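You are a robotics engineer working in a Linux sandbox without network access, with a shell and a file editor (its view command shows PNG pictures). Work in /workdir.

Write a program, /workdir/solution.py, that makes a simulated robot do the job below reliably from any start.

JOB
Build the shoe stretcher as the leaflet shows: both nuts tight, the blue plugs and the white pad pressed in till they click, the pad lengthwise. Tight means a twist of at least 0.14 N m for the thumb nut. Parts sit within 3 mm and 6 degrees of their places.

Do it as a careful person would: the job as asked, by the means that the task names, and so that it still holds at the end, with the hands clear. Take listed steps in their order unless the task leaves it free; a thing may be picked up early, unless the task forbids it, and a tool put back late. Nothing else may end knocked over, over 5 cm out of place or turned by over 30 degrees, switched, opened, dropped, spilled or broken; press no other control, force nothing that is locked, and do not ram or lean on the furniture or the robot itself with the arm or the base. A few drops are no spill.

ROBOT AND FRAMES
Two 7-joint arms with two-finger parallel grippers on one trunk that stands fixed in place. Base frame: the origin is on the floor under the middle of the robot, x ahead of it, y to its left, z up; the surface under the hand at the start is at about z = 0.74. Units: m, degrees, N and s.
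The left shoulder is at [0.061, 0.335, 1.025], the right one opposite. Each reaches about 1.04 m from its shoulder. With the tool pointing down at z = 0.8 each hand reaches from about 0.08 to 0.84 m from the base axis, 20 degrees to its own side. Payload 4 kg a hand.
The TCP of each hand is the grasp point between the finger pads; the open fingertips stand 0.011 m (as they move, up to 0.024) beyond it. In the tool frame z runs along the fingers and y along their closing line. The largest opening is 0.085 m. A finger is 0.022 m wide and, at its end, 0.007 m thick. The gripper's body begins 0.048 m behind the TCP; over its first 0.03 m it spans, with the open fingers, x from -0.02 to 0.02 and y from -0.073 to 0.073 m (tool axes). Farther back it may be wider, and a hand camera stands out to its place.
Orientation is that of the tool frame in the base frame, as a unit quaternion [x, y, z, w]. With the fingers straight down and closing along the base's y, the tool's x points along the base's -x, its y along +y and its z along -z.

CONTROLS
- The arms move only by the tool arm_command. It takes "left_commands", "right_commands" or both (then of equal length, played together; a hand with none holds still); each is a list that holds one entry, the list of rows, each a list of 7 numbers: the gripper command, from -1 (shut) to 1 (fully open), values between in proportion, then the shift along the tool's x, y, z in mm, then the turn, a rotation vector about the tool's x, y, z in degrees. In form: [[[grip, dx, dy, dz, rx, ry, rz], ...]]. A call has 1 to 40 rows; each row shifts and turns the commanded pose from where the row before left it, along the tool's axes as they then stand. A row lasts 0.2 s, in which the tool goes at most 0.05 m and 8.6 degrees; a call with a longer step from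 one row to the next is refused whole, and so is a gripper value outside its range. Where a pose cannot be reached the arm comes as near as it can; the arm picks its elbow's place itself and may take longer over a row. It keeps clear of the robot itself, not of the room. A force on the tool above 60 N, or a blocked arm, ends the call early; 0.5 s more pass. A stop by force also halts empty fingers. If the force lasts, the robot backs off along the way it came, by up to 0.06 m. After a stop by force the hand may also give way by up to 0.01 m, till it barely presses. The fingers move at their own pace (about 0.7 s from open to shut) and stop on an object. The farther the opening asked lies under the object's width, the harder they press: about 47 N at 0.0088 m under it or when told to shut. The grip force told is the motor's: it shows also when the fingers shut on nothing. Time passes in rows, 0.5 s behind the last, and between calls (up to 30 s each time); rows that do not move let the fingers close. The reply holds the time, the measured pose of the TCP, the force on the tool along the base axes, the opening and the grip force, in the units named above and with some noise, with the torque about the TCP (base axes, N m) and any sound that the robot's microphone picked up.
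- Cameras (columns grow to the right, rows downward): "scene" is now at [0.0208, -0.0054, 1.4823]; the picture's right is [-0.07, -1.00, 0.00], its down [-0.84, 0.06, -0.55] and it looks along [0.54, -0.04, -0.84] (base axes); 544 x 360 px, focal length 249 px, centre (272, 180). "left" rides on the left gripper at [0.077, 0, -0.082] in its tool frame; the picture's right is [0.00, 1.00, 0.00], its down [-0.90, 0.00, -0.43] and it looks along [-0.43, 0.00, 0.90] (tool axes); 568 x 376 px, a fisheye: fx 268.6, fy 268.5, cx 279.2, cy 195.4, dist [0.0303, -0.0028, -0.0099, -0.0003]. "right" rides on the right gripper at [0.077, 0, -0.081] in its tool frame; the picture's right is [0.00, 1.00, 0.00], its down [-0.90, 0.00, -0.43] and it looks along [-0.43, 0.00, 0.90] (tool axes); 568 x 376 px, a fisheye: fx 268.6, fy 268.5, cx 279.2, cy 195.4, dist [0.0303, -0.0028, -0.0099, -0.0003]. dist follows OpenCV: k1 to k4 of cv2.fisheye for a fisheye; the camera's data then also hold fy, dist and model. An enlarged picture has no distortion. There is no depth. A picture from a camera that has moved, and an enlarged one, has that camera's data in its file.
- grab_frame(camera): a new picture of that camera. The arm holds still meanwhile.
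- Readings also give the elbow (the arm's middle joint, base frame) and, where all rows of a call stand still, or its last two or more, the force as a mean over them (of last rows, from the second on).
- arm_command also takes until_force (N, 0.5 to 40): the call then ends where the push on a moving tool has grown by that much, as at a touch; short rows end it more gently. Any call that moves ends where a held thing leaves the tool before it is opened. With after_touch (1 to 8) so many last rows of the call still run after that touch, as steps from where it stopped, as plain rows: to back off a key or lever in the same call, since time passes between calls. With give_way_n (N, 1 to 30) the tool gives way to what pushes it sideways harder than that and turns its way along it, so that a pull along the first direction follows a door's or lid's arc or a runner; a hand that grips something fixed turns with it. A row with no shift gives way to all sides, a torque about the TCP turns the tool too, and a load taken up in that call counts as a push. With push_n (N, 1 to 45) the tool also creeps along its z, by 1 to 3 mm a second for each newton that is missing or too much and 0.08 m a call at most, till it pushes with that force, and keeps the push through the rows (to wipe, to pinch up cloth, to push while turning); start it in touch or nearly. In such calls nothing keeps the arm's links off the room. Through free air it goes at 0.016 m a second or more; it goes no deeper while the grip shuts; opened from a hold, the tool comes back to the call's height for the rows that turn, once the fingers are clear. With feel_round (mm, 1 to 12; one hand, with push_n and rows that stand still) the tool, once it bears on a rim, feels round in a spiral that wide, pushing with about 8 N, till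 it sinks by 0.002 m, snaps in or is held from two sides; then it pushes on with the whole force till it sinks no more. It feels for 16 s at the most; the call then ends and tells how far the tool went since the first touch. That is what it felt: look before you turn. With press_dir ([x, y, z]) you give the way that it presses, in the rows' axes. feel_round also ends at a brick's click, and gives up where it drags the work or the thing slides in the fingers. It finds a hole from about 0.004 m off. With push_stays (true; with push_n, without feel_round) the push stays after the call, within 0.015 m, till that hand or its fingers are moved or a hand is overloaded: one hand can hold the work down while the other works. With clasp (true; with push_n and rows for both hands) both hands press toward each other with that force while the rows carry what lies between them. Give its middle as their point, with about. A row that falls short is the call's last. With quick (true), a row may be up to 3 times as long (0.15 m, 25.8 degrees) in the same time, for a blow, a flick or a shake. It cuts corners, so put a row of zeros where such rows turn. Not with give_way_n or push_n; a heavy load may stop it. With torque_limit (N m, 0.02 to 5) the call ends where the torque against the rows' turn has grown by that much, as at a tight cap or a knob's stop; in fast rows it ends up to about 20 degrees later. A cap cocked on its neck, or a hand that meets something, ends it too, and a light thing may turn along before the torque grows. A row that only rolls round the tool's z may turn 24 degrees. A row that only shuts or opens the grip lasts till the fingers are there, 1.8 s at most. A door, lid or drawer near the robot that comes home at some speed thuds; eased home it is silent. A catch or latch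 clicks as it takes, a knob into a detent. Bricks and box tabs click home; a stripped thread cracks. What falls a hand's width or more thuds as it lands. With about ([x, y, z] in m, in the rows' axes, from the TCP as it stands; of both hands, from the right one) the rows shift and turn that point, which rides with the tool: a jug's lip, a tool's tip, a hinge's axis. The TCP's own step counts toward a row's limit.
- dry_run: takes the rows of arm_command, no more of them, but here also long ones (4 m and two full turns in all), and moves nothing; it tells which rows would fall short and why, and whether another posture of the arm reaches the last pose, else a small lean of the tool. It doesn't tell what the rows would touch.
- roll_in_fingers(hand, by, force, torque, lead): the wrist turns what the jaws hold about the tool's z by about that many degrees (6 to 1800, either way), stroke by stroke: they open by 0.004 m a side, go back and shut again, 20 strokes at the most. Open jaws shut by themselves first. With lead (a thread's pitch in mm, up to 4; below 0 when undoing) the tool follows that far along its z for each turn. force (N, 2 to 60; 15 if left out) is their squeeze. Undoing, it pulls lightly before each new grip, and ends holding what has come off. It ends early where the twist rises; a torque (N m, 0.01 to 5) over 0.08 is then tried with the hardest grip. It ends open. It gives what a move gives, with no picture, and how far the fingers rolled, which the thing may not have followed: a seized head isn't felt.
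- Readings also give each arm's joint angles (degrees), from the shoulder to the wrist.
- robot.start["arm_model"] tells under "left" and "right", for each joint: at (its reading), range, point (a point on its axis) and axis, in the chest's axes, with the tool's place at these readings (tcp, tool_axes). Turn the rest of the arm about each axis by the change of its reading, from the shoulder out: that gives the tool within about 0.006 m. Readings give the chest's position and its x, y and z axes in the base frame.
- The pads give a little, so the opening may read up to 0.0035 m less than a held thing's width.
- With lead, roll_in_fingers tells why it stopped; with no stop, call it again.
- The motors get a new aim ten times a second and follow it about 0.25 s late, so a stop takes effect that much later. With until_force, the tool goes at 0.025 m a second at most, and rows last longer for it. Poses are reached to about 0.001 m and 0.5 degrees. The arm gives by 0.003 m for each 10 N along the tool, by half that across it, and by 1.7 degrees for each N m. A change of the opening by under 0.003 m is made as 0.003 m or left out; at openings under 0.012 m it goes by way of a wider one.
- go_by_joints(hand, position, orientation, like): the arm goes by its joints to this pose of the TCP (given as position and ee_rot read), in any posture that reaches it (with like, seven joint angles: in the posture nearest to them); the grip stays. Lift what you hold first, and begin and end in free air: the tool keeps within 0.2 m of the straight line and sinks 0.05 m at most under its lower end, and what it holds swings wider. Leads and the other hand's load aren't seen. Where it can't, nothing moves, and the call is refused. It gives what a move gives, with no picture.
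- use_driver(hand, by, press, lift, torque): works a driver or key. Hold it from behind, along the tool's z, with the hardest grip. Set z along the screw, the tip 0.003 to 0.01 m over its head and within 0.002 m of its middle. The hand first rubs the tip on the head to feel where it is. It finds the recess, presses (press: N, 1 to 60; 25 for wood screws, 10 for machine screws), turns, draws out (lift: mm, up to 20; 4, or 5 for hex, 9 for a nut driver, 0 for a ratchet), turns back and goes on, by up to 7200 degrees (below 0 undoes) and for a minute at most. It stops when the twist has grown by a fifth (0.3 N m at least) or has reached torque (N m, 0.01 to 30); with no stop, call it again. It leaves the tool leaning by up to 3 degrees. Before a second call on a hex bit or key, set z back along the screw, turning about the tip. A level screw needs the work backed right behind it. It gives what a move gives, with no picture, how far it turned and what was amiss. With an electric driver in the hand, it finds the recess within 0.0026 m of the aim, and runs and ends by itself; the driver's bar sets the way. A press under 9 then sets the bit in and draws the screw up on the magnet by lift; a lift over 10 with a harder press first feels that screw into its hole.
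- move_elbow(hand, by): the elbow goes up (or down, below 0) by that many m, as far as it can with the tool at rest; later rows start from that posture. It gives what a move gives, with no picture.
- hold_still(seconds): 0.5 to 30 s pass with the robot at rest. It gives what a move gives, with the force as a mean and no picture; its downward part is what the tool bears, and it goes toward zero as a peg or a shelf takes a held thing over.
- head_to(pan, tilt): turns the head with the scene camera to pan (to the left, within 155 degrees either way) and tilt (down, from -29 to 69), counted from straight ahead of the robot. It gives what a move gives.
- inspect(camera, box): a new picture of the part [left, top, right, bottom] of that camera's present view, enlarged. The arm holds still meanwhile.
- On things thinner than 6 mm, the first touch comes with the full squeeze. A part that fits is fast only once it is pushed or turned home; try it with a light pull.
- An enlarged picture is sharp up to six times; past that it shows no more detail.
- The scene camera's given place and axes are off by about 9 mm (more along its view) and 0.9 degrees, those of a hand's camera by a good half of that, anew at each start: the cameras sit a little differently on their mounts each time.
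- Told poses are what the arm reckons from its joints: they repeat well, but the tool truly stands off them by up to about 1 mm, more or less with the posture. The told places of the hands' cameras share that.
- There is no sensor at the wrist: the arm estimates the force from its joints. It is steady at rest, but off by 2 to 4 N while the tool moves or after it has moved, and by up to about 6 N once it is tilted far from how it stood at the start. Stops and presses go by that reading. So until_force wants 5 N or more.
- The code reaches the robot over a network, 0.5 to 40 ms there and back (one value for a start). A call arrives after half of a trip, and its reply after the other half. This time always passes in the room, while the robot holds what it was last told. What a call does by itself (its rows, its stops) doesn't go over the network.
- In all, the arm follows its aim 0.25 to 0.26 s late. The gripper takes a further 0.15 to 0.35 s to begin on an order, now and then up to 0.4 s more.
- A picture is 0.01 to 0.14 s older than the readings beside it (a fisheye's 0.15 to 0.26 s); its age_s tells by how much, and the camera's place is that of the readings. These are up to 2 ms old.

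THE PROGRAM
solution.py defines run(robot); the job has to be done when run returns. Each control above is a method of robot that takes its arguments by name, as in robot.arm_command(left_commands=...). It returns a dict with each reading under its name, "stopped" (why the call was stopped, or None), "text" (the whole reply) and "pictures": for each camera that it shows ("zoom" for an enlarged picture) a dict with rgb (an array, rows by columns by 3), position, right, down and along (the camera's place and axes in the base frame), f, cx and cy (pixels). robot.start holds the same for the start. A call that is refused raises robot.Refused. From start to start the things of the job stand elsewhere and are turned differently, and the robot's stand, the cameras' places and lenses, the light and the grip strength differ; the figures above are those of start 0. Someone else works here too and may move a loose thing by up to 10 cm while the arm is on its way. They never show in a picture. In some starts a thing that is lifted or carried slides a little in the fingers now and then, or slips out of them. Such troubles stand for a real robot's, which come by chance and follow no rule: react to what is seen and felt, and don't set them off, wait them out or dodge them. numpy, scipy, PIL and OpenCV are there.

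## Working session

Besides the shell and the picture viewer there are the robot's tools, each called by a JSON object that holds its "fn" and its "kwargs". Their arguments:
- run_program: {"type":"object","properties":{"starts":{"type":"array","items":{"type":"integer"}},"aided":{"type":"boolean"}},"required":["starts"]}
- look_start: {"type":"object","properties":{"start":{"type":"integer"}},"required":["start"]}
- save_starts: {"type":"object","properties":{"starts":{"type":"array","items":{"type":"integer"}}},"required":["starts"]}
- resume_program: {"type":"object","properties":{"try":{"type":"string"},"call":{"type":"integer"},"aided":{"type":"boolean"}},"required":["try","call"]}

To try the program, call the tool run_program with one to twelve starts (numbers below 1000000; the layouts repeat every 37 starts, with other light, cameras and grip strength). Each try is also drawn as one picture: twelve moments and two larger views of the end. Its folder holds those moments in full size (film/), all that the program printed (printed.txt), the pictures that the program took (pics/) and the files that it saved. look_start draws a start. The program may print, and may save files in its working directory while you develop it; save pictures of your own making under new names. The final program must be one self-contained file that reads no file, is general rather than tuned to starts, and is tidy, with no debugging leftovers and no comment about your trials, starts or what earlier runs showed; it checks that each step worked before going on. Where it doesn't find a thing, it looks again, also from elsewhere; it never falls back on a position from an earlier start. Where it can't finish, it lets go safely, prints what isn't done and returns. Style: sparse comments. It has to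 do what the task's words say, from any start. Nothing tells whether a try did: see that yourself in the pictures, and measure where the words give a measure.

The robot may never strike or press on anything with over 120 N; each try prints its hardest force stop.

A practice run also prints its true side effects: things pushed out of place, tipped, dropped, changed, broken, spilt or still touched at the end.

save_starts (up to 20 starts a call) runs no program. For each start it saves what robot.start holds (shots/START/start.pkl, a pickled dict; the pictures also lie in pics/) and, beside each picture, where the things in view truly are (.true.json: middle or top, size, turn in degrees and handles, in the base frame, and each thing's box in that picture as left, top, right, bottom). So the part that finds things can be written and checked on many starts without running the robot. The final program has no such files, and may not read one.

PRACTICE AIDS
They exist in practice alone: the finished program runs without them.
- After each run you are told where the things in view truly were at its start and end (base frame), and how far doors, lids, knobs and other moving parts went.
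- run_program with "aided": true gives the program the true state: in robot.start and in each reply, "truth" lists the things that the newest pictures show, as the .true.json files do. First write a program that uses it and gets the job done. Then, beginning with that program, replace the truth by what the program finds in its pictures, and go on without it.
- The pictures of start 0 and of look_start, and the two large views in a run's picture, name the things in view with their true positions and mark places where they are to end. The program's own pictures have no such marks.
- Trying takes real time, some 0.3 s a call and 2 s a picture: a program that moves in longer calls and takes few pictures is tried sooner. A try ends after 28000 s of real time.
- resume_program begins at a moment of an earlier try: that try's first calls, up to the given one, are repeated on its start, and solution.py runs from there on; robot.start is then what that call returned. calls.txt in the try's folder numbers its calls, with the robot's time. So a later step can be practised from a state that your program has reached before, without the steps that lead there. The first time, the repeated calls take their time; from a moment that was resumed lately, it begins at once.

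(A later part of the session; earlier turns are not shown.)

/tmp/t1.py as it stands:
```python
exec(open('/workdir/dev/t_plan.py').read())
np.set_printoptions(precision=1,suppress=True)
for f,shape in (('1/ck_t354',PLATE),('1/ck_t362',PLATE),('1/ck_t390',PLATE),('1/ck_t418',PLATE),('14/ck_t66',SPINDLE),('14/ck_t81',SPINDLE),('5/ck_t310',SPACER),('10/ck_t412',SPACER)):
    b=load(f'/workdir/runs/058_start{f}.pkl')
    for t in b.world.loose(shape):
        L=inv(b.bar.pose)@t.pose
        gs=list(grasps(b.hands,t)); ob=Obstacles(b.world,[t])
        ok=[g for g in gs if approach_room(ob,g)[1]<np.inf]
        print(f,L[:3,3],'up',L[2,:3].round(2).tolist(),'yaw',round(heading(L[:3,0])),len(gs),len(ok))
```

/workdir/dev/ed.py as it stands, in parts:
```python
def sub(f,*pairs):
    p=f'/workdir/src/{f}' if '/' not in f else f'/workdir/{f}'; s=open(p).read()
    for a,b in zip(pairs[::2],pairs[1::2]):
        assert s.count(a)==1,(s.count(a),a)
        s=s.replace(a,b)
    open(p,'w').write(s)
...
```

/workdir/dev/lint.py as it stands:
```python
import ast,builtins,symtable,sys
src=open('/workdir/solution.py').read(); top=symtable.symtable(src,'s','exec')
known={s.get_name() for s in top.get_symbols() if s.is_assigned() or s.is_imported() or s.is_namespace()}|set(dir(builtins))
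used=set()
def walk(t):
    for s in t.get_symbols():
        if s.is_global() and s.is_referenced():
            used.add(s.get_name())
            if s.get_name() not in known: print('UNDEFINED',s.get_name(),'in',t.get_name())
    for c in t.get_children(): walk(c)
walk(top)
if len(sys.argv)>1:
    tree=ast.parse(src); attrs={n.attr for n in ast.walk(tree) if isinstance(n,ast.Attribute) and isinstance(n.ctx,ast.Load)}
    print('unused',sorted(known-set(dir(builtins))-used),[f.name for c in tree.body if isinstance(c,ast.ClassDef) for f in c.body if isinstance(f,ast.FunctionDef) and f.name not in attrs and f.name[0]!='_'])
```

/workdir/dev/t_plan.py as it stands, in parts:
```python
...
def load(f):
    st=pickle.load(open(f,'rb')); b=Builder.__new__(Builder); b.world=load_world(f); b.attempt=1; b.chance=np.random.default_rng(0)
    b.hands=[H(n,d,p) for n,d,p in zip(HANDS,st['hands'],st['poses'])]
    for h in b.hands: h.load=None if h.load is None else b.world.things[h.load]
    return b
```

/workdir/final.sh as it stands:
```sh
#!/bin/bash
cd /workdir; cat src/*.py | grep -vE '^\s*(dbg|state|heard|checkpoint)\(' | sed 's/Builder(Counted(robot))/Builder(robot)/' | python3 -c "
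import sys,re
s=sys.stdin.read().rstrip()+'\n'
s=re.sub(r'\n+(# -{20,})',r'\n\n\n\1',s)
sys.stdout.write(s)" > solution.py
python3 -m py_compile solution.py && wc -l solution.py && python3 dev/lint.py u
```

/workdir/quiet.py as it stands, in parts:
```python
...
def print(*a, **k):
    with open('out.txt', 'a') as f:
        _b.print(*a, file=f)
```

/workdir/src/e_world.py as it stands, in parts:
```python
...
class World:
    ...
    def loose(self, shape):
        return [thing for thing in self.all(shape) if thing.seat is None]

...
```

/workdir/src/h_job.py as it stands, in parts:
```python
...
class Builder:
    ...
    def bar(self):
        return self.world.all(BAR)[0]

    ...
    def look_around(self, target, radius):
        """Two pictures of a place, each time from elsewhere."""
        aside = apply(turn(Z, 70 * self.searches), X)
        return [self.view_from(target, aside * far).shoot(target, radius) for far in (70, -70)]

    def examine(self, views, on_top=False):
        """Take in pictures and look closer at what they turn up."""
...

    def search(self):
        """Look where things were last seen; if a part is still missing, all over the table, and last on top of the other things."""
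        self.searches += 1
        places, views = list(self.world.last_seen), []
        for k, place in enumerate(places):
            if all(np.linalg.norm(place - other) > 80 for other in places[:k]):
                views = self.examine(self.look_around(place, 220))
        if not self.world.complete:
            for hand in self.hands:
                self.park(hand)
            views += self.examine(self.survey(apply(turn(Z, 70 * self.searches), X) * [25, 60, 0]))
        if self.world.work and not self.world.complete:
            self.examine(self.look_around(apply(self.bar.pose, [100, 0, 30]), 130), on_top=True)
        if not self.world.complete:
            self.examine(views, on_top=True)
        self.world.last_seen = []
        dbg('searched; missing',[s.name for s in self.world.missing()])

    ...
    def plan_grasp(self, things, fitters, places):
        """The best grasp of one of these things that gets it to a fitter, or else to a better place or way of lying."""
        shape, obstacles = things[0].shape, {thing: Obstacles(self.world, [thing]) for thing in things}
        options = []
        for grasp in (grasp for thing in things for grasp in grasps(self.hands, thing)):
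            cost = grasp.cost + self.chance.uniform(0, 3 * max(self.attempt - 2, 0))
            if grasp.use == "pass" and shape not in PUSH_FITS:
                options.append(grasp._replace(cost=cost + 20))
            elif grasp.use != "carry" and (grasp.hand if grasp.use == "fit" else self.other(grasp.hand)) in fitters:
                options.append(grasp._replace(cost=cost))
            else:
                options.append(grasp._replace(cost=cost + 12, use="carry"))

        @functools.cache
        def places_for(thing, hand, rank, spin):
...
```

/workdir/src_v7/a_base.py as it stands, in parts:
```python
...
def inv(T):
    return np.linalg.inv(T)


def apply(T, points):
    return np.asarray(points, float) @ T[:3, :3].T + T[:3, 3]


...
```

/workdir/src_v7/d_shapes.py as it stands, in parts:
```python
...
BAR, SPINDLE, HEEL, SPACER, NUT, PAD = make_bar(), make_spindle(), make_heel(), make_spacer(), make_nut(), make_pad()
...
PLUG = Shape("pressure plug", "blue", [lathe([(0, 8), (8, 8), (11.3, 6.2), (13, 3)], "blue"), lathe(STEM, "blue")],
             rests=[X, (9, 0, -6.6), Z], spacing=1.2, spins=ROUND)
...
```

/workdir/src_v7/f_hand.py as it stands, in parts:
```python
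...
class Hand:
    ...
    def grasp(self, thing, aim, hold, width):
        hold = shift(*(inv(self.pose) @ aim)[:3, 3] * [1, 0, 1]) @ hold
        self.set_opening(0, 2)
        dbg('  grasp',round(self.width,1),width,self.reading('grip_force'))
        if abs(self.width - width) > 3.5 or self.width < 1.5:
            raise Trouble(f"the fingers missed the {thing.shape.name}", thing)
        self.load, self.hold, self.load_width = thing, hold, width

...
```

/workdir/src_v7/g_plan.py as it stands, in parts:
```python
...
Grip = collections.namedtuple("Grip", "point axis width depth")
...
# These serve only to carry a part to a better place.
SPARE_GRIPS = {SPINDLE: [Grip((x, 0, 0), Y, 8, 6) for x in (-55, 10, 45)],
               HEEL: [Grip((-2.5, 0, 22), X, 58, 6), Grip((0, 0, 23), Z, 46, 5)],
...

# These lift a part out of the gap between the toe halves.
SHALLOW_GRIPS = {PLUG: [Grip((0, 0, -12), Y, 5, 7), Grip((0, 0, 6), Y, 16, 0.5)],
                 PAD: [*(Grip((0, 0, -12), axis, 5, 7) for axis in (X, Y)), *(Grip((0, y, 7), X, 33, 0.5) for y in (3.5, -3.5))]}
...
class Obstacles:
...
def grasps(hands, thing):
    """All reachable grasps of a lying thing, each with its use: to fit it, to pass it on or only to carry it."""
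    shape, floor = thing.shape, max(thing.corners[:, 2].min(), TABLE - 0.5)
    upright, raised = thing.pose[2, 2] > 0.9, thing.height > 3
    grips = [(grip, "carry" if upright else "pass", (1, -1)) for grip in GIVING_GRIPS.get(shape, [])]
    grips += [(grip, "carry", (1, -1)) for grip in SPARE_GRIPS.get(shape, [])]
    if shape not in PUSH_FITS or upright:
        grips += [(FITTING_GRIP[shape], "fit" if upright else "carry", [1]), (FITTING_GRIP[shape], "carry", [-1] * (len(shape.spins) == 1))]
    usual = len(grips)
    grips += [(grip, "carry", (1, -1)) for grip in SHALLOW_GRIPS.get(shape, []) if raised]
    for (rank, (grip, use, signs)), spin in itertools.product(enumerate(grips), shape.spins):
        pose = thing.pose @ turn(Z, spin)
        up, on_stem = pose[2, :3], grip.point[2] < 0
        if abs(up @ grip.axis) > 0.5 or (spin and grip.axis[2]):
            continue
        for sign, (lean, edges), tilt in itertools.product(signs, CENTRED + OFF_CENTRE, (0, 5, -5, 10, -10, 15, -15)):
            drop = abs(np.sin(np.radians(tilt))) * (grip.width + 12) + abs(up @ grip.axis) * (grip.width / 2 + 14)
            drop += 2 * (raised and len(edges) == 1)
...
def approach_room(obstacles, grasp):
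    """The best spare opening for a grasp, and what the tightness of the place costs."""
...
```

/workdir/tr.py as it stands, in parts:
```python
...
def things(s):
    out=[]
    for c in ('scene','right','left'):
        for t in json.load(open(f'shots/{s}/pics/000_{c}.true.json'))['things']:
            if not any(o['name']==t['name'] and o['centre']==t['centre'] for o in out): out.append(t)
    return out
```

```bash
cd /workdir; python3 - <<'E'
exec(open('dev/ed.py').read())
sub('g_plan.py','SPARE_GRIPS = {SPINDLE: [Grip((x, 0, 0), Y, 8, 6) for x in (-55, 10, 45)],',
 'SPARE_GRIPS = {SPINDLE: [Grip((x, 0, 0), Y, 8, 6) for x in (-55, 10, 45)],',
 '''# These lift a part out of the gap between the toe halves.
SHALLOW_GRIPS = {PLUG:''','''# These lift a part off the bar or out of the gap between the toe halves.
SHALLOW_GRIPS = {SPINDLE: [Grip((x, 0, 0), Y, 8, 3) for x in (-45, -25, 10)],
                 PLUG:''',
 'for grip in SHALLOW_GRIPS.get(shape, []) if raised]','for grip in SHALLOW_GRIPS.get(shape, []) if raised or shape is SPINDLE]')
sub('h_job.py','''            cost = grasp.cost + self.chance.uniform(0, 3 * max(self.attempt - 2, 0))
''','''            # A part that has fallen on the work may be in the way of its twin, so it goes first.
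            cost = grasp.cost + self.chance.uniform(0, 3 * max(self.attempt - 2, 0)) - 40 * (grasp.thing.height > 30)
''',
'''    def search(self):
        """Look where things were last seen; if a part is still missing, all over the table, and last on top of the other things."""
        self.searches += 1
''','''    def search_work(self):
        if self.world.work and not self.world.complete:
            self.examine(self.look_around(apply(self.bar.pose, [100, 0, 30]), 130), on_top=True)

    def search(self):
        """Look where things were last seen; if a part is still missing, all over the table and on top of the other things."""
        self.searches += 1
        if self.attempt % 2:
            self.search_work()
''',
'''        if self.world.work and not self.world.complete:
            self.examine(self.look_around(apply(self.bar.pose, [100, 0, 30]), 130), on_top=True)
        if not self.world.complete:
            self.examine(views, on_top=True)''','''        self.search_work()
        if not self.world.complete:
            self.examine(views, on_top=True)''')
E
./build.sh dev/rec.py >/dev/null; python3 /tmp/t1.py | grep ^14
cat > /tmp/t2.py <<'E'
exec(open('/workdir/dev/t_plan.py').read())
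np.set_printoptions(precision=1,suppress=True)
for f,shape in (('22/ck_t436',SPACER),('25/ck_t497',SPACER),('14/ck_t66',SPINDLE)):
    b=load(f'/workdir/runs/058_start{f}.pkl')
    for t in b.world.loose(shape):
        L=inv(b.bar.pose)@t.pose
        gs=list(grasps(b.hands,t)); ob=Obstacles(b.world,[t])
        ok=[g for g in gs if approach_room(ob,g)[1]<np.inf]
        print(f,L[:3,3],'up',L[2,:3].round(2).tolist(),round(t.height),len(gs),len(ok),collections.Counter(g.use for g in ok))
b=load('/workdir/runs/058_start1/ck_survey.pkl'); print([(t.shape.name,round(t.height)) for t in b.world.things])
E
python3 /tmp/t2.py
```

```text
14/ck_t66 [-16.5   7.   10.3] up [-0.03, -0.0, 1.0] yaw 4 3541 324
14/ck_t81 [-15.9   7.   10.2] up [-0.03, -0.0, 1.0] yaw 3 3543 298
22/ck_t436 [65.9 24.8 71.5] up [0.01, -0.01, 1.0] 72 610 610 Counter({'carry': 586, 'fit': 24})
22/ck_t436 [80.6 31.7 37.2] up [-0.0, 0.0, 1.0] 37 638 16 Counter({'carry': 16})
25/ck_t497 [65.  24.  70.9] up [-0.0, -0.0, 1.0] 70 650 650 Counter({'carry': 626, 'fit': 24})
25/ck_t497 [70.5 11.9 39.5] up [-0.0, 0.0, 1.0] 39 648 24 Counter({'carry': 24})
14/ck_t66 [-16.5   7.   10.3] up [-0.03, -0.0, 1.0] 0 3541 324 Counter({'carry': 324})Traceback (most recent call last):
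  File "/tmp/t2.py", line 10, in <module>
    b=load('/workdir/runs/058_start1/ck_survey.pkl'); print([(t.shape.name,round(t.height)) for t in b.world.things])
  File "<string>", line 8, in load
FileNotFoundError: [Errno 2] No such file or directory: '/workdir/runs/058_start1/ck_survey.pkl'
```

```bash
cd /workdir; cat src/a_base.py | head -40; cat src/f_hand.py
```

```text
"""Builds the shoe stretcher.

The hand cameras find the parts by fitting their outlines. The bar is put where both hands reach it, and the other
parts are fitted in the leaflet's order, each one checked by sight, touch or sound before the next.
"""
import collections
import contextlib
import functools
import itertools

import cv2
import numpy as np
from scipy import ndimage
from scipy.spatial import ConvexHull, cKDTree
from scipy.spatial.transform import Rotation

# Lengths are in mm, angles in degrees; poses are 4 x 4 matrices.
TABLE = 740.0
HANDS = ("left", "right")
X, Y, Z = np.eye(3)


class Trouble(Exception):
    """A step went wrong and may be tried again; `lost` is a thing that has to be looked for first."""

    def __init__(self, text, lost=None):
        super().__init__(text)
        self.lost = lost


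def unit(v):
    v = np.asarray(v, float)
    return v / np.maximum(np.linalg.norm(v, axis=-1, keepdims=True), 1e-12)


def shift(x=0.0, y=0.0, z=0.0):
    T = np.eye(4)
    T[:3, 3] = x, y, z
    return T

# ---------------------------------------------------------------- moving a hand

def lean_and_yaw(hand, T, roll):
    """Split an orientation into a lean from straight down and a yaw, unwound to suit wrist roll angle `roll`."""
    lean = swing(-Z, T[:3, 2])
    yaw = heading((inv(lean) @ T)[:3, 0])
    expected = heading(T[:3, 3] - WRIST * T[:3, 2] - shoulder(hand)) - SIDE[hand] * roll
    return rotvec(lean), expected + wrap(yaw - expected)


def between(A, B, step_mm, step_deg):
    far, turned = gap(A, B)
    count = int(max(far / step_mm, turned / step_deg)) + 1
    spin = rotvec(inv(A) @ B)
    return [shift(*(B[:3, 3] - A[:3, 3]) * t) @ A @ turn(spin, t) for t in np.arange(1, count + 1) / count]


class Hand:
    def __init__(self, robot, name):
        self.robot, self.name, self.reply = robot, name, robot.start
        self.opening, self.snapped, self.stuck, self.withdrawn = OPEN, False, False, False
        self.load, self.hold, self.load_width = None, None, 0.0
        self.home, self.clearing = pointing_down([520, 440 * SIDE[name], TABLE + 210], 0), [500, 200 * SIDE[name], TABLE + 230]
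        self.bias = np.zeros(2)
        picture = robot.start["pictures"][name]
        self.lens = picture["f"], np.array([picture["cx"], picture["cy"]]), np.array(np.shape(picture["rgb"])[1::-1])
        camera = self.told_camera(picture)
        tool = camera @ inv(CAMERA_AXES)
        tool[:3, 3] = self.reading("position") * 1000
        self.told_mount = self.mount = inv(tool) @ camera

    @staticmethod
    def told_camera(picture):
        along = unit(picture["along"])
        return frame(np.array(picture["position"]) * 1000, unit(np.cross(along, picture["right"])), along)

    def reading(self, what):
        return np.array(self.reply[f"{self.name}_{what}"], float)

    @property
    def pose(self):
        T = shift(*self.reading("position") * 1000)
        T[:3, :3] = Rotation.from_quat(self.reading("ee_rot")).as_matrix()
        return T

    @property
    def level(self):
        return self.pose[2, 3]

    @property
    def width(self):
        return float(self.reading("width")) * 1000

    @property
    def twisted(self):
        """Whether the shoulder or the wrist has flipped, or the arm could not follow."""
        return self.stuck or self.reading("joint angles")[[1, 5]].min() < 0

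    def upright(self, position):
        """The pose that points down at this position with the least turn."""
        return pointing_down(position, lean_and_yaw(self.name, self.pose, 0)[1])

    def call(self, control, **arguments):
        """Use a control, keeping track of the load; returns why the arm stopped, or None."""
        self.reply = getattr(self.robot, control)(**arguments)
        stopped, self.withdrawn = self.reply["stopped"], False
        self.snapped |= any(line.startswith("heard") and "snap" in line for line in self.reply["text"].splitlines())
        heard(self,control)
        if self.load:
            self.load.pose = self.pose @ self.hold
            if "left the tool" in (stopped or "") or self.width < 0.6 * self.load_width:
                lost, self.load = self.load, None
                raise Trouble(f"the {lost.shape.name} slipped out of the fingers", lost)
        return stopped

    def follow(self, poses, settle=0, **options):
        """Play the poses as rows, then `settle` rows that stand still."""
        grip = float(np.clip(self.opening / 42.5 - 1, -1, 1))
        steps = [inv(A) @ B for A, B in itertools.pairwise([self.pose, *poses])] + [np.eye(4)] * settle
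        rows = [[grip, *S[:3, 3].round(5).tolist(), *rotvec(S).round(5).tolist()] for S in steps]
        for first in range(0, len(rows), 40):
            if stopped := self.call("arm_command", **{f"{self.name}_commands": [rows[first:first + 40]]}, **options):
                return stopped
        return None

    def move(self, goal, step=30.0, settle=0, **options):
        return self.follow(between(self.pose, goal, step, 8.0), settle, **options)

    def close_in(self, goal):
        """Go to goal along the tool in short moves, which average out the arm's play."""
        for count, back in enumerate((6, 4, 2, 0), 1):
            T = goal @ shift(0, 0, -back)
            self.move(T @ shift(*(inv(T) @ self.pose)[:2, 3] * (1 - 1 / count)), 8, 1)

    def rise(self, by, step=15.0, settle=0, **options):
        return self.move(shift(0, 0, by) @ self.pose, step, settle, **options)

    def spiral(self, radii, turns, level):
        """Sink to this level in shrinking circles, which draws a pin that has play in a hole to its middle."""
        path = np.linspace([radii[0], 0], [radii[1], level - self.level], 10 * turns + 1)[1:]
        self.follow([shift(*spot * radius, z) @ self.pose for spot, (radius, z) in zip(itertools.cycle(circle(1, 10)), path)])

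    def feel_for_hole(self):
        """Press lightly and go round in growing circles; tells whether the load sank."""
        level = self.level
        for radius, press in ((0.7, 1.3), (1.1, 0.2), (1.5, 0), (1.9, 0), (2.4, 0)):
            ring, T = circle(radius, 10), shift(0, 0, -press) @ self.pose
            self.follow([shift(x, y) @ T for x, y in (*ring, *ring[:2])] + turned(T, self.load.pose[:3, 3], Z * radius, (1, 1, -1, -1, 0)))
            dbg('   feel',radius,round(self.pose[2,3]-level,1),self.reading('force'))
            if self.level < level - 0.9:
                return True
        return False

    def lower(self, level):
        """Lower the load past rims and shoulders; tells whether the tool got down to this level."""
        for _ in range(4):
            self.rise(level - 1.5 - self.level, 2.5, 1, until_force=7)
            dbg('  lowered',round(self.pose[2,3]-level,1),self.reading('force'),sounds(self))
            if self.level < level + 1.8 or not self.feel_for_hole():
                break
        return self.level < level + 1.8

    def press(self, *forces):
        """Push with each force in turn till something snaps; tells whether it did."""
        for force in forces:
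            if not self.snapped:
                self.follow([], 7, push_n=force)
                dbg('  press',force,round(self.level,1),self.reading('force'),sounds(self))
        return self.snapped

    def ease_off(self):
        self.follow([], 5, push_n=5)

    def set_opening(self, opening, settle=1):
        self.opening = opening
        self.follow([], settle)

    def grasp(self, thing, aim, hold, width):
        hold = shift(*(inv(self.pose) @ aim)[:3, 3] * [1, 0, 1]) @ hold
        self.set_opening(0, 2)
        dbg('  grasp',round(self.width,1),width,self.reading('grip_force'))
        if abs(self.width - width) > 3.5 or self.width < 1.5:
            raise Trouble(f"the fingers missed the {thing.shape.name}", thing)
        self.load, self.hold, self.load_width = thing, hold, width

    def release(self, room):
        self.load = None
        self.set_opening(min(self.width + room, OPEN), 2)

    def repose(self):
        """Go by the joints into a good posture, where there is room for that."""
        self.stuck, goal = False, pointing_down(self.clearing, 0)
        self.call("go_by_joints", hand=self.name, position=(goal[:3, 3] / 1000).tolist(),
                  orientation=Rotation.from_matrix(goal[:3, :3]).as_quat().tolist(), like=best_posture(self.name, goal).tolist())

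    def roll(self, by, torque):
        stopped = self.call("roll_in_fingers", hand=self.name, by=by, torque=torque, lead=float(np.sign(by)))
        self.opening = self.width
        return stopped

    def arc(self, start, goal, step=35.0):
        """Poses from start to goal that turn the way the wrist joint allows, and lean only near the end that needs it."""
        lean0, yaw0 = lean_and_yaw(self.name, start, self.reading("joint angles")[6])
        lean1, yaw1 = lean_and_yaw(self.name, goal, best_posture(self.name, goal)[6])
        if self.twisted:
            yaw1 = yaw0 + wrap(yaw1 - yaw0)
        lead = np.clip((np.linalg.norm(lean1) - np.linalg.norm(lean0)) / 80, -1, 1)
        count = int(max(gap(start, goal)[0] * (1 + abs(lead)) / step, (np.linalg.norm(lean1 - lean0) + abs(yaw1 - yaw0)) / 8)) + 1
        return [shift(*(start + (goal - start) * t * (1 + lead * (1 - t)))[:3, 3]) @ turn(lean0 * (1 - t) + lean1 * t)
                @ pointing_down([0, 0, 0], yaw0 * (1 - t) + yaw1 * t) for t in np.arange(1, count + 1) / count]

    def shoot(self, target, radius):
        """An enlarged picture of the ball of this radius around target."""
        f, middle, size = self.lens
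        c = apply(inv(self.pose @ self.mount), target)
        centre = middle + f * np.radians(angle(c, Z)) * unit(c[:2])
        half = max(f * np.arctan(radius / np.linalg.norm(c)), 30)
        centre = np.clip(centre, np.minimum(half, size / 2), np.maximum(size - half, size / 2))
        box = [int(v) for v in (*np.maximum(centre - half, 0), *np.minimum(centre + half, size))]
        picture = self.robot.inspect(camera=self.name, box=box)["pictures"]["zoom"]
        tool = self.told_camera(picture) @ inv(self.told_mount)
        return View(picture, tool @ self.mount, tool, OPEN if self.width > 84 else self.width)

    def shoot_ahead(self, target, radius):
        """The same with the target and the view in the tool's frame."""
        view = self.shoot(apply(self.pose, target), radius)
        view.camera, view.tool = self.mount, np.eye(4)
        return view

    def find_mount(self):
        """Measure where the camera truly sits from how it sees the fingers."""
        self.set_opening(OPEN, 2)
        views = [self.shoot_ahead([0, y, -6], 27) for y in (-46, 46)]
        self.set_opening(30, 3)
        views.append(self.shoot_ahead([0, 0, 4], 36))
        self.set_opening(OPEN)
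        offsets = grid(range(-14, 15, 2), range(-14, 15, 2), range(-27, 28, 3)) @ self.mount[:3, :3].T
        ranked = offsets[np.argsort(-sweep(finger_outline, views, np.eye(4), offsets, 0.8))[:6]]
        T, share = max((refine(finger_outline, views, shift(*offset), (9, 9, 9, 2, 2, 2), (2, 1, 0.6, 0.3, 0.3))
                        for offset in ranked), key=lambda fit: fit[1])
        if share > 0.7:
            self.mount = inv(T) @ self.mount
        return share > 0.7
```

```bash
cd /workdir; grep -n "search_work\|height > 30" src/h_job.py; grep -n "SHALLOW_GRIPS" src/g_plan.py; ./build.sh dev/rec.py; nproc; free -g | head -2; (for s in 1 2; do timeout 500 python3 dev/mock.py $s > /tmp/m$s.txt 2>&1 & done; TUMBLE=1 timeout 500 python3 dev/mock.py 13 > /tmp/m13.txt 2>&1; wait); for s in 1 2 13; do echo == $s; grep -E "TROUBLE|built|Gave|Error" /tmp/m$s.txt | cut -c1-150 | tail -5; done
```

```text
148:    def search_work(self):
156:            self.search_work()
165:        self.search_work()
309:            cost = grasp.cost + self.chance.uniform(0, 3 * max(self.attempt - 2, 0)) - 40 * (grasp.thing.height > 30)
29:SHALLOW_GRIPS = {SPINDLE: [Grip((x, 0, 0), Y, 8, 3) for x in (-45, -25, 10)],
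125:    grips += [(grip, "carry", (1, -1)) for grip in SHALLOW_GRIPS.get(shape, []) if raised or shape is SPINDLE]
2177 solution.py
2
               total        used        free      shared  buff/cache   available
Mem:               3           0           3           0           0           3
== 1
The shoe stretcher is built.
== 2
The shoe stretcher is built.
== 13
The shoe stretcher is built.
```

```bash
cd /workdir; ./final.sh; cp solution.py final_v4.py; rm -rf src_v8; cp -r src src_v8; grep -nE "dbg|checkpoint|Counted|open\(|pickle" solution.py | head; awk '{ if (length>140) c++ } END {print c+0, "lines >140"}' solution.py
```

```text
2083 solution.py
unused ['TOE_SEATS', 'run', 'side'] []
0 lines >140
```

{"fn": "run_program", "kwargs": {"starts": [36,100,101,112,115,122,129,134]}}

```text
start 36: the program ran to its end; ended at 1713 s after 623 calls; force stops 1, the hardest at 60 N; side effects: none; picture: runs/059_start36/film.png
truly, at the start (base frame, m): stretcher bar middle [0.566, -0.049, 0.771], turned 107.0 degrees; stretcher spindle middle [0.716, 0.0, 0.76], turned -90.0 degrees; left toe half middle [0.78, -0.256, 0.757], turned -96.0 degrees; right toe half middle [0.709, -0.326, 0.757], turned -90.0 degrees; heel block middle [0.656, 0.274, 0.763], turned -162.0 degrees; link plate middle [0.776, 0.202, 0.748], turned -33.0 degrees; spacer ring middle [0.535, 0.136, 0.744], turned 119.0 degrees; spacer ring middle [0.544, 0.174, 0.744], turned -164.0 degrees; thumb nut middle [0.819, 0.088, 0.746], turned 12.0 degrees; thumb nut middle [0.633, 0.133, 0.746], turned 173.0 degrees; pressure plug middle [0.868, -0.258, 0.748], turned 174.0 degrees; pressure plug middle [0.598, -0.268, 0.748], turned -1.0 degrees; pressure plug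 middle [0.644, -0.284, 0.748], turned -162.0 degrees; instep pad middle [0.566, -0.508, 0.752], turned 79.0 degrees
truly, at the end (base frame, m): stretcher bar middle [0.465, -0.12, 0.771], turned 84.0 degrees; stretcher spindle middle [0.463, -0.137, 0.755], turned 84.0 degrees; left toe half middle [0.449, 0.013, 0.761], turned 85.0 degrees; right toe half middle [0.505, 0.007, 0.761], turned 84.0 degrees; heel block middle [0.457, -0.198, 0.767], turned 85.0 degrees; link plate middle [0.471, -0.056, 0.788], turned -96.0 degrees; spacer ring middle [0.495, -0.058, 0.782], turned -163.0 degrees; spacer ring middle [0.447, -0.053, 0.782], turned -119.0 degrees; thumb nut middle [0.495, -0.058, 0.797], turned 37.0 degrees; thumb nut middle [0.447, -0.053, 0.797], turned -163.0 degrees; pressure plug middle [0.503, 0.05, 0.78], turned 15.0 degrees; pressure plug middle [0.446, 0.013, 0.78], turned -84.0 degrees; pressure plug middle [0.457, 0.05, 0.78], turned -115.0 degrees; instep pad middle [0.505, 0.005, 0.781], turned 85.0 degrees
The shoe stretcher is built.

start 100: the program ran to its end; ended at 1339 s after 450 calls; force stops 0; side effects: none; picture: runs/059_start100/film.png
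truly, at the start (base frame, m): stretcher bar middle [0.454, -0.001, 0.771], turned -89.0 degrees; stretcher spindle middle [0.616, 0.05, 0.76], turned -90.0 degrees; left toe half middle [0.677, -0.307, 0.757], turned -87.0 degrees; right toe half middle [0.566, -0.269, 0.757], turned -86.0 degrees; heel block middle [0.514, 0.39, 0.763], turned -175.0 degrees; link plate middle [0.726, 0.311, 0.742], turned -11.0 degrees; spacer ring middle [0.53, 0.183, 0.744], turned 42.0 degrees; spacer ring middle [0.8, 0.156, 0.744], turned 96.0 degrees; thumb nut middle [0.504, 0.519, 0.746], turned -104.0 degrees; thumb nut middle [0.748, 0.009, 0.746], turned -67.0 degrees; pressure plug middle [0.762, -0.083, 0.748], turned 5.0 degrees; pressure plug middle [0.425, -0.231, 0.748], turned -51.0 degrees; pressure plug middle [0.429, -0.54, 0.748], turned 94.0 degrees; instep pad middle [0.67, -0.066, 0.752], turned -28.0 degrees
truly, at the end (base frame, m): stretcher bar middle [0.434, 0.042, 0.771], turned -100.0 degrees; stretcher spindle middle [0.437, 0.056, 0.755], turned -99.0 degrees; left toe half middle [0.44, -0.092, 0.761], turned -99.0 degrees; right toe half middle [0.386, -0.083, 0.761], turned -99.0 degrees; heel block middle [0.446, 0.119, 0.767], turned -97.0 degrees; link plate middle [0.424, -0.022, 0.788], turned 80.0 degrees; spacer ring middle [0.447, -0.026, 0.782], turned -77.0 degrees; spacer ring middle [0.4, -0.019, 0.782], turned -32.0 degrees; thumb nut middle [0.447, -0.026, 0.797], turned 56.0 degrees; thumb nut middle [0.4, -0.019, 0.797], turned 67.0 degrees; pressure plug middle [0.386, -0.125, 0.781], turned 50.0 degrees; pressure plug middle [0.429, -0.129, 0.78], turned 66.0 degrees; pressure plug middle [0.442, -0.092, 0.78], turned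 92.0 degrees; instep pad middle [0.387, -0.081, 0.781], turned -99.0 degrees
The shoe stretcher is built.

start 101: the program ran to its end; ended at 1439 s after 508 calls; force stops 0; side effects: none; picture: runs/059_start101/film.png
truly, at the start (base frame, m): stretcher bar middle [0.413, 0.151, 0.771], turned -32.0 degrees; stretcher spindle middle [0.616, 0.15, 0.76], turned -90.0 degrees; left toe half middle [0.687, -0.188, 0.757], turned -99.0 degrees; right toe half middle [0.597, -0.174, 0.757], turned -79.0 degrees; heel block middle [0.808, 0.428, 0.763], turned 97.0 degrees; link plate middle [0.561, 0.453, 0.742], turned -35.0 degrees; spacer ring middle [0.555, 0.675, 0.744], turned 40.0 degrees; spacer ring middle [0.749, 0.27, 0.744], turned -35.0 degrees; thumb nut middle [0.378, 0.357, 0.746], turned 88.0 degrees; thumb nut middle [0.365, 0.438, 0.746], turned -30.0 degrees; pressure plug middle [0.784, -0.12, 0.748], turned -8.0 degrees; pressure plug middle [0.517, -0.022, 0.748], turned 101.0 degrees; pressure plug middle [0.426, -0.178, 0.748], turned 161.0 degrees; instep pad middle [0.51, -0.388, 0.752], turned -77.0 degrees
truly, at the end (base frame, m): stretcher bar middle [0.388, 0.097, 0.771], turned -97.0 degrees; stretcher spindle middle [0.39, 0.111, 0.755], turned -97.0 degrees; left toe half middle [0.4, -0.036, 0.761], turned -96.0 degrees; right toe half middle [0.344, -0.029, 0.761], turned -98.0 degrees; heel block middle [0.398, 0.174, 0.767], turned -97.0 degrees; link plate middle [0.38, 0.033, 0.788], turned -97.0 degrees; spacer ring middle [0.404, 0.029, 0.782], turned -136.0 degrees; spacer ring middle [0.356, 0.036, 0.782], turned 105.0 degrees; thumb nut middle [0.356, 0.035, 0.797], turned -154.0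 degrees; thumb nut middle [0.404, 0.029, 0.797], turned 77.0 degrees; pressure plug middle [0.345, -0.072, 0.78], turned 74.0 degrees; pressure plug middle [0.403, -0.037, 0.78], turned 41.0 degrees; pressure plug middle [0.391, -0.074, 0.78], turned 21.0 degrees; instep pad middle [0.345, -0.027, 0.781], turned -98.0 degrees
The shoe stretcher is built.

start 112: the program ran to its end; ended at 1411 s after 480 calls; force stops 0; side effects: none; picture: runs/059_start112/film.png
truly, at the start (base frame, m): stretcher bar middle [0.455, -0.162, 0.771], turned 78.0 degrees; stretcher spindle middle [0.666, 0.15, 0.76], turned -90.0 degrees; left toe half middle [0.697, -0.171, 0.757], turned -83.0 degrees; right toe half middle [0.597, -0.192, 0.757], turned -95.0 degrees; heel block middle [0.763, 0.142, 0.763], turned -1.0 degrees; link plate middle [0.79, 0.328, 0.742], turned 4.0 degrees; spacer ring middle [0.502, 0.269, 0.744], turned -92.0 degrees; spacer ring middle [0.636, 0.587, 0.744], turned 27.0 degrees; thumb nut middle [0.464, 0.45, 0.746], turned 155.0 degrees; thumb nut middle [0.711, 0.251, 0.746], turned -159.0 degrees; pressure plug middle [0.568, -0.023, 0.748], turned -135.0 degrees; pressure plug middle [0.89, -0.306, 0.748], turned -43.0 degrees; pressure plug middle [0.818, -0.31, 0.748], turned 57.0 degrees; instep pad middle [0.774, -0.167, 0.752], turned -53.0 degrees
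truly, at the end (base frame, m): stretcher bar middle [0.421, -0.078, 0.771], turned 85.0 degrees; stretcher spindle middle [0.421, -0.093, 0.755], turned 86.0 degrees; left toe half middle [0.403, 0.054, 0.761], turned 87.0 degrees; right toe half middle [0.459, 0.05, 0.761], turned 85.0 degrees; heel block middle [0.416, -0.156, 0.767], turned 88.0 degrees; link plate middle [0.427, -0.013, 0.788], turned 86.0 degrees; spacer ring middle [0.403, -0.011, 0.782], turned -25.0 degrees; spacer ring middle [0.451, -0.015, 0.782], turned 32.0 degrees; thumb nut middle [0.45, -0.015, 0.797], turned 147.0 degrees; thumb nut middle [0.403, -0.011, 0.797], turned -138.0 degrees; pressure plug middle [0.4, 0.055, 0.78], turned -131.0 degrees; pressure plug middle [0.457, 0.092, 0.781], turned -134.0 degrees; pressure plug middle [0.411, 0.092, 0.78], turned -145.0 degrees; instep pad middle [0.459, 0.048, 0.781], turned 86.0 degrees
The shoe stretcher is built.

start 115: the program ran to its end; ended at 1447 s after 509 calls; force stops 0; side effects: none; picture: runs/059_start115/film.png
truly, at the start (base frame, m): stretcher bar middle [0.406, 0.012, 0.771], turned -170.0 degrees; stretcher spindle middle [0.616, 0.051, 0.76], turned -90.0 degrees; left toe half middle [0.681, -0.276, 0.757], turned -90.0 degrees; right toe half middle [0.609, -0.225, 0.757], turned -77.0 degrees; heel block middle [0.714, 0.069, 0.763], turned -2.0 degrees; link plate middle [0.813, 0.195, 0.742], turned 22.0 degrees; spacer ring middle [0.695, 0.15, 0.744], turned 145.0 degrees; spacer ring middle [0.738, 0.178, 0.744], turned -15.0 degrees; thumb nut middle [0.436, 0.315, 0.746], turned -68.0 degrees; thumb nut middle [0.589, 0.333, 0.746], turned 100.0 degrees; pressure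 plug middle [0.832, -0.426, 0.748], turned -37.0 degrees; pressure plug middle [0.422, -0.171, 0.748], turned -119.0 degrees; pressure plug middle [0.767, -0.333, 0.748], turned -72.0 degrees; instep pad middle [0.705, -0.12, 0.752], turned -75.0 degrees
truly, at the end (base frame, m): stretcher bar middle [0.502, 0.101, 0.771], turned -94.0 degrees; stretcher spindle middle [0.503, 0.117, 0.755], turned -94.0 degrees; left toe half middle [0.521, -0.031, 0.761], turned -93.0 degrees; right toe half middle [0.466, -0.027, 0.761], turned -94.0 degrees; heel block middle [0.508, 0.179, 0.767], turned -94.0 degrees; link plate middle [0.498, 0.036, 0.788], turned -94.0 degrees; spacer ring middle [0.522, 0.035, 0.782], turned -28.0 degrees; spacer ring middle [0.474, 0.038, 0.782], turned -161.0 degrees; thumb nut middle [0.474, 0.038, 0.797], turned 60.0 degrees; thumb nut middle [0.522, 0.035, 0.797], turned -57.0 degrees; pressure plug middle [0.469, -0.07, 0.78], turned 139.0 degrees; pressure plug middle [0.524, -0.031, 0.78], turned 68.0 degrees; pressure plug middle [0.514, -0.068, 0.78], turned 68.0 degrees; instep pad middle [0.466, -0.025, 0.781], turned -94.0 degrees
The shoe stretcher is built.

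start 122: the program ran to its end; ended at 1309 s after 429 calls; force stops 0; side effects: none; picture: runs/059_start122/film.png
truly, at the start (base frame, m): stretcher bar middle [0.336, -0.1, 0.771], turned 85.0 degrees; stretcher spindle middle [0.616, 0.1, 0.76], turned -90.0 degrees; left toe half middle [0.707, -0.181, 0.757], turned -75.0 degrees; right toe half middle [0.518, -0.129, 0.757], turned -70.0 degrees; heel block middle [0.581, 0.391, 0.763], turned 176.0 degrees; link plate middle [0.764, 0.335, 0.742], turned -32.0 degrees; spacer ring middle [0.762, 0.273, 0.744], turned 178.0 degrees; spacer ring middle [0.53, 0.084, 0.744], turned -1.0 degrees; thumb nut middle [0.666, 0.423, 0.746], turned -169.0 degrees; thumb nut middle [0.384, 0.263, 0.746], turned -61.0 degrees; pressure plug middle [0.611, -0.212, 0.748], turned -111.0 degrees; pressure plug middle [0.565, -0.431, 0.748], turned -111.0 degrees; pressure plug middle [0.486, -0.289, 0.748], turned 147.0 degrees; instep pad middle [0.698, -0.431, 0.752], turned -12.0 degrees
truly, at the end (base frame, m): stretcher bar middle [0.368, -0.102, 0.771], turned 85.0 degrees; stretcher spindle middle [0.366, -0.118, 0.755], turned 84.0 degrees; left toe half middle [0.353, 0.031, 0.761], turned 85.0 degrees; right toe half middle [0.408, 0.025, 0.761], turned 84.0 degrees; heel block middle [0.361, -0.18, 0.767], turned 86.0 degrees; link plate middle [0.374, -0.037, 0.788], turned -95.0 degrees; spacer ring middle [0.398, -0.04, 0.782], turned -163.0 degrees; spacer ring middle [0.351, -0.035, 0.782], turned 63.0 degrees; thumb nut middle [0.35, -0.035, 0.797], turned -175.0 degrees; thumb nut middle [0.398, -0.04, 0.797], turned -16.0 degrees; pressure plug middle [0.362, 0.068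, 0.78], turned -113.0 degrees; pressure plug middle [0.351, 0.031, 0.781], turned -124.0 degrees; pressure plug middle [0.407, 0.068, 0.78], turned -110.0 degrees; instep pad middle [0.408, 0.023, 0.781], turned 84.0 degrees
The shoe stretcher is built.

start 129: the program ran to its end; ended at 1372 s after 451 calls; force stops 0; side effects: none; picture: runs/059_start129/film.png
truly, at the start (base frame, m): stretcher bar middle [0.435, 0.025, 0.771], turned 66.0 degrees; stretcher spindle middle [0.616, 0.05, 0.76], turned -90.0 degrees; left toe half middle [0.694, -0.226, 0.757], turned -95.0 degrees; right toe half middle [0.616, -0.26, 0.757], turned -85.0 degrees; heel block middle [0.478, 0.259, 0.763], turned -24.0 degrees; link plate middle [0.736, 0.301, 0.742], turned 29.0 degrees; spacer ring middle [0.417, 0.189, 0.744], turned 118.0 degrees; spacer ring middle [0.641, 0.422, 0.744], turned -117.0 degrees; thumb nut middle [0.748, 0.147, 0.746], turned 7.0 degrees; thumb nut middle [0.473, 0.4, 0.746], turned -155.0 degrees; pressure plug middle [0.487, -0.155, 0.748], turned -96.0 degrees; pressure plug middle [0.648, -0.524, 0.748], turned 140.0 degrees; pressure plug middle [0.475, -0.425, 0.748], turned -105.0 degrees; instep pad middle [0.75, -0.268, 0.752], turned 5.0 degrees
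truly, at the end (base frame, m): stretcher bar middle [0.392, -0.1, 0.771], turned 84.0 degrees; stretcher spindle middle [0.391, -0.115, 0.755], turned 84.0 degrees; left toe half middle [0.377, 0.034, 0.761], turned 85.0 degrees; right toe half middle [0.433, 0.027, 0.761], turned 84.0 degrees; heel block middle [0.385, -0.178, 0.767], turned 86.0 degrees; link plate middle [0.399, -0.036, 0.788], turned 84.0 degrees; spacer ring middle [0.423, -0.037, 0.782], turned -177.0 degrees; spacer ring middle [0.375, -0.033, 0.782], turned -73.0 degrees; thumb nut middle [0.423, -0.038, 0.797], turned 37.0 degrees; thumb nut middle [0.375, -0.033, 0.797], turned -149.0 degrees; pressure plug middle [0.374, 0.034, 0.78], turned -166.0 degrees; pressure plug middle [0.43, 0.07, 0.78], turned -45.0 degrees; pressure plug middle [0.386, 0.071, 0.78], turned -108.0 degrees; instep pad middle [0.432, 0.025, 0.781], turned -95.0 degrees
The shoe stretcher is built.

start 134: the program ran to its end; ended at 1408 s after 494 calls; force stops 0; side effects: none; picture: runs/059_start134/film.png
truly, at the start (base frame, m): stretcher bar middle [0.492, -0.091, 0.771], turned -56.0 degrees; stretcher spindle middle [0.666, 0.001, 0.76], turned -90.0 degrees; left toe half middle [0.794, -0.236, 0.757], turned -115.0 degrees; right toe half middle [0.653, -0.313, 0.757], turned -74.0 degrees; heel block middle [0.546, 0.481, 0.763], turned -91.0 degrees; link plate middle [0.777, 0.233, 0.742], turned 13.0 degrees; spacer ring middle [0.663, 0.21, 0.744], turned 82.0 degrees; spacer ring middle [0.627, 0.155, 0.744], turned -71.0 degrees; thumb nut middle [0.711, 0.339, 0.746], turned -139.0 degrees; thumb nut middle [0.678, 0.429, 0.746], turned 15.0 degrees; pressure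 plug middle [0.749, -0.508, 0.748], turned -153.0 degrees; pressure plug middle [0.704, -0.571, 0.748], turned -102.0 degrees; pressure plug middle [0.49, -0.458, 0.748], turned -75.0 degrees; instep pad middle [0.602, -0.348, 0.752], turned 100.0 degrees
truly, at the end (base frame, m): stretcher bar middle [0.434, 0.027, 0.771], turned -95.0 degrees; stretcher spindle middle [0.435, 0.041, 0.755], turned -95.0 degrees; left toe half middle [0.451, -0.106, 0.761], turned -93.0 degrees; right toe half middle [0.395, -0.101, 0.761], turned -96.0 degrees; heel block middle [0.442, 0.105, 0.767], turned -95.0 degrees; link plate middle [0.429, -0.038, 0.788], turned -95.0 degrees; spacer ring middle [0.405, -0.035, 0.782], turned -26.0 degrees; spacer ring middle [0.452, -0.04, 0.782], turned 161.0 degrees; thumb nut middle [0.404, -0.036, 0.797], turned 56.0 degrees; thumb nut middle [0.452, -0.04, 0.797], turned -149.0 degrees; pressure plug middle [0.397, -0.143, 0.78], turned 93.0 degrees; pressure plug middle [0.444, -0.144, 0.78], turned 90.0 degrees; pressure plug middle [0.454, -0.106, 0.78], turned 65.0 degrees; instep pad middle [0.395, -0.099, 0.781], turned 84.0 degrees
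The shoe stretcher is built.
```

```bash
cd /workdir; ls runs/059_start36 | head; grep -n -i -E "force on|above 60|overload|blocked|left the tool" runs/059_start*/calls.txt | cut -c1-230 | head -20; sed -n 1,4p runs/059_start36/calls.txt | cut -c1-200
```

```text
calls.txt
film
film.png
pics
printed.txt
solution.py
1 5.7 s arm_command
2 11.3 s arm_command
3 13.6 s arm_command
4 14.5 s arm_command
```

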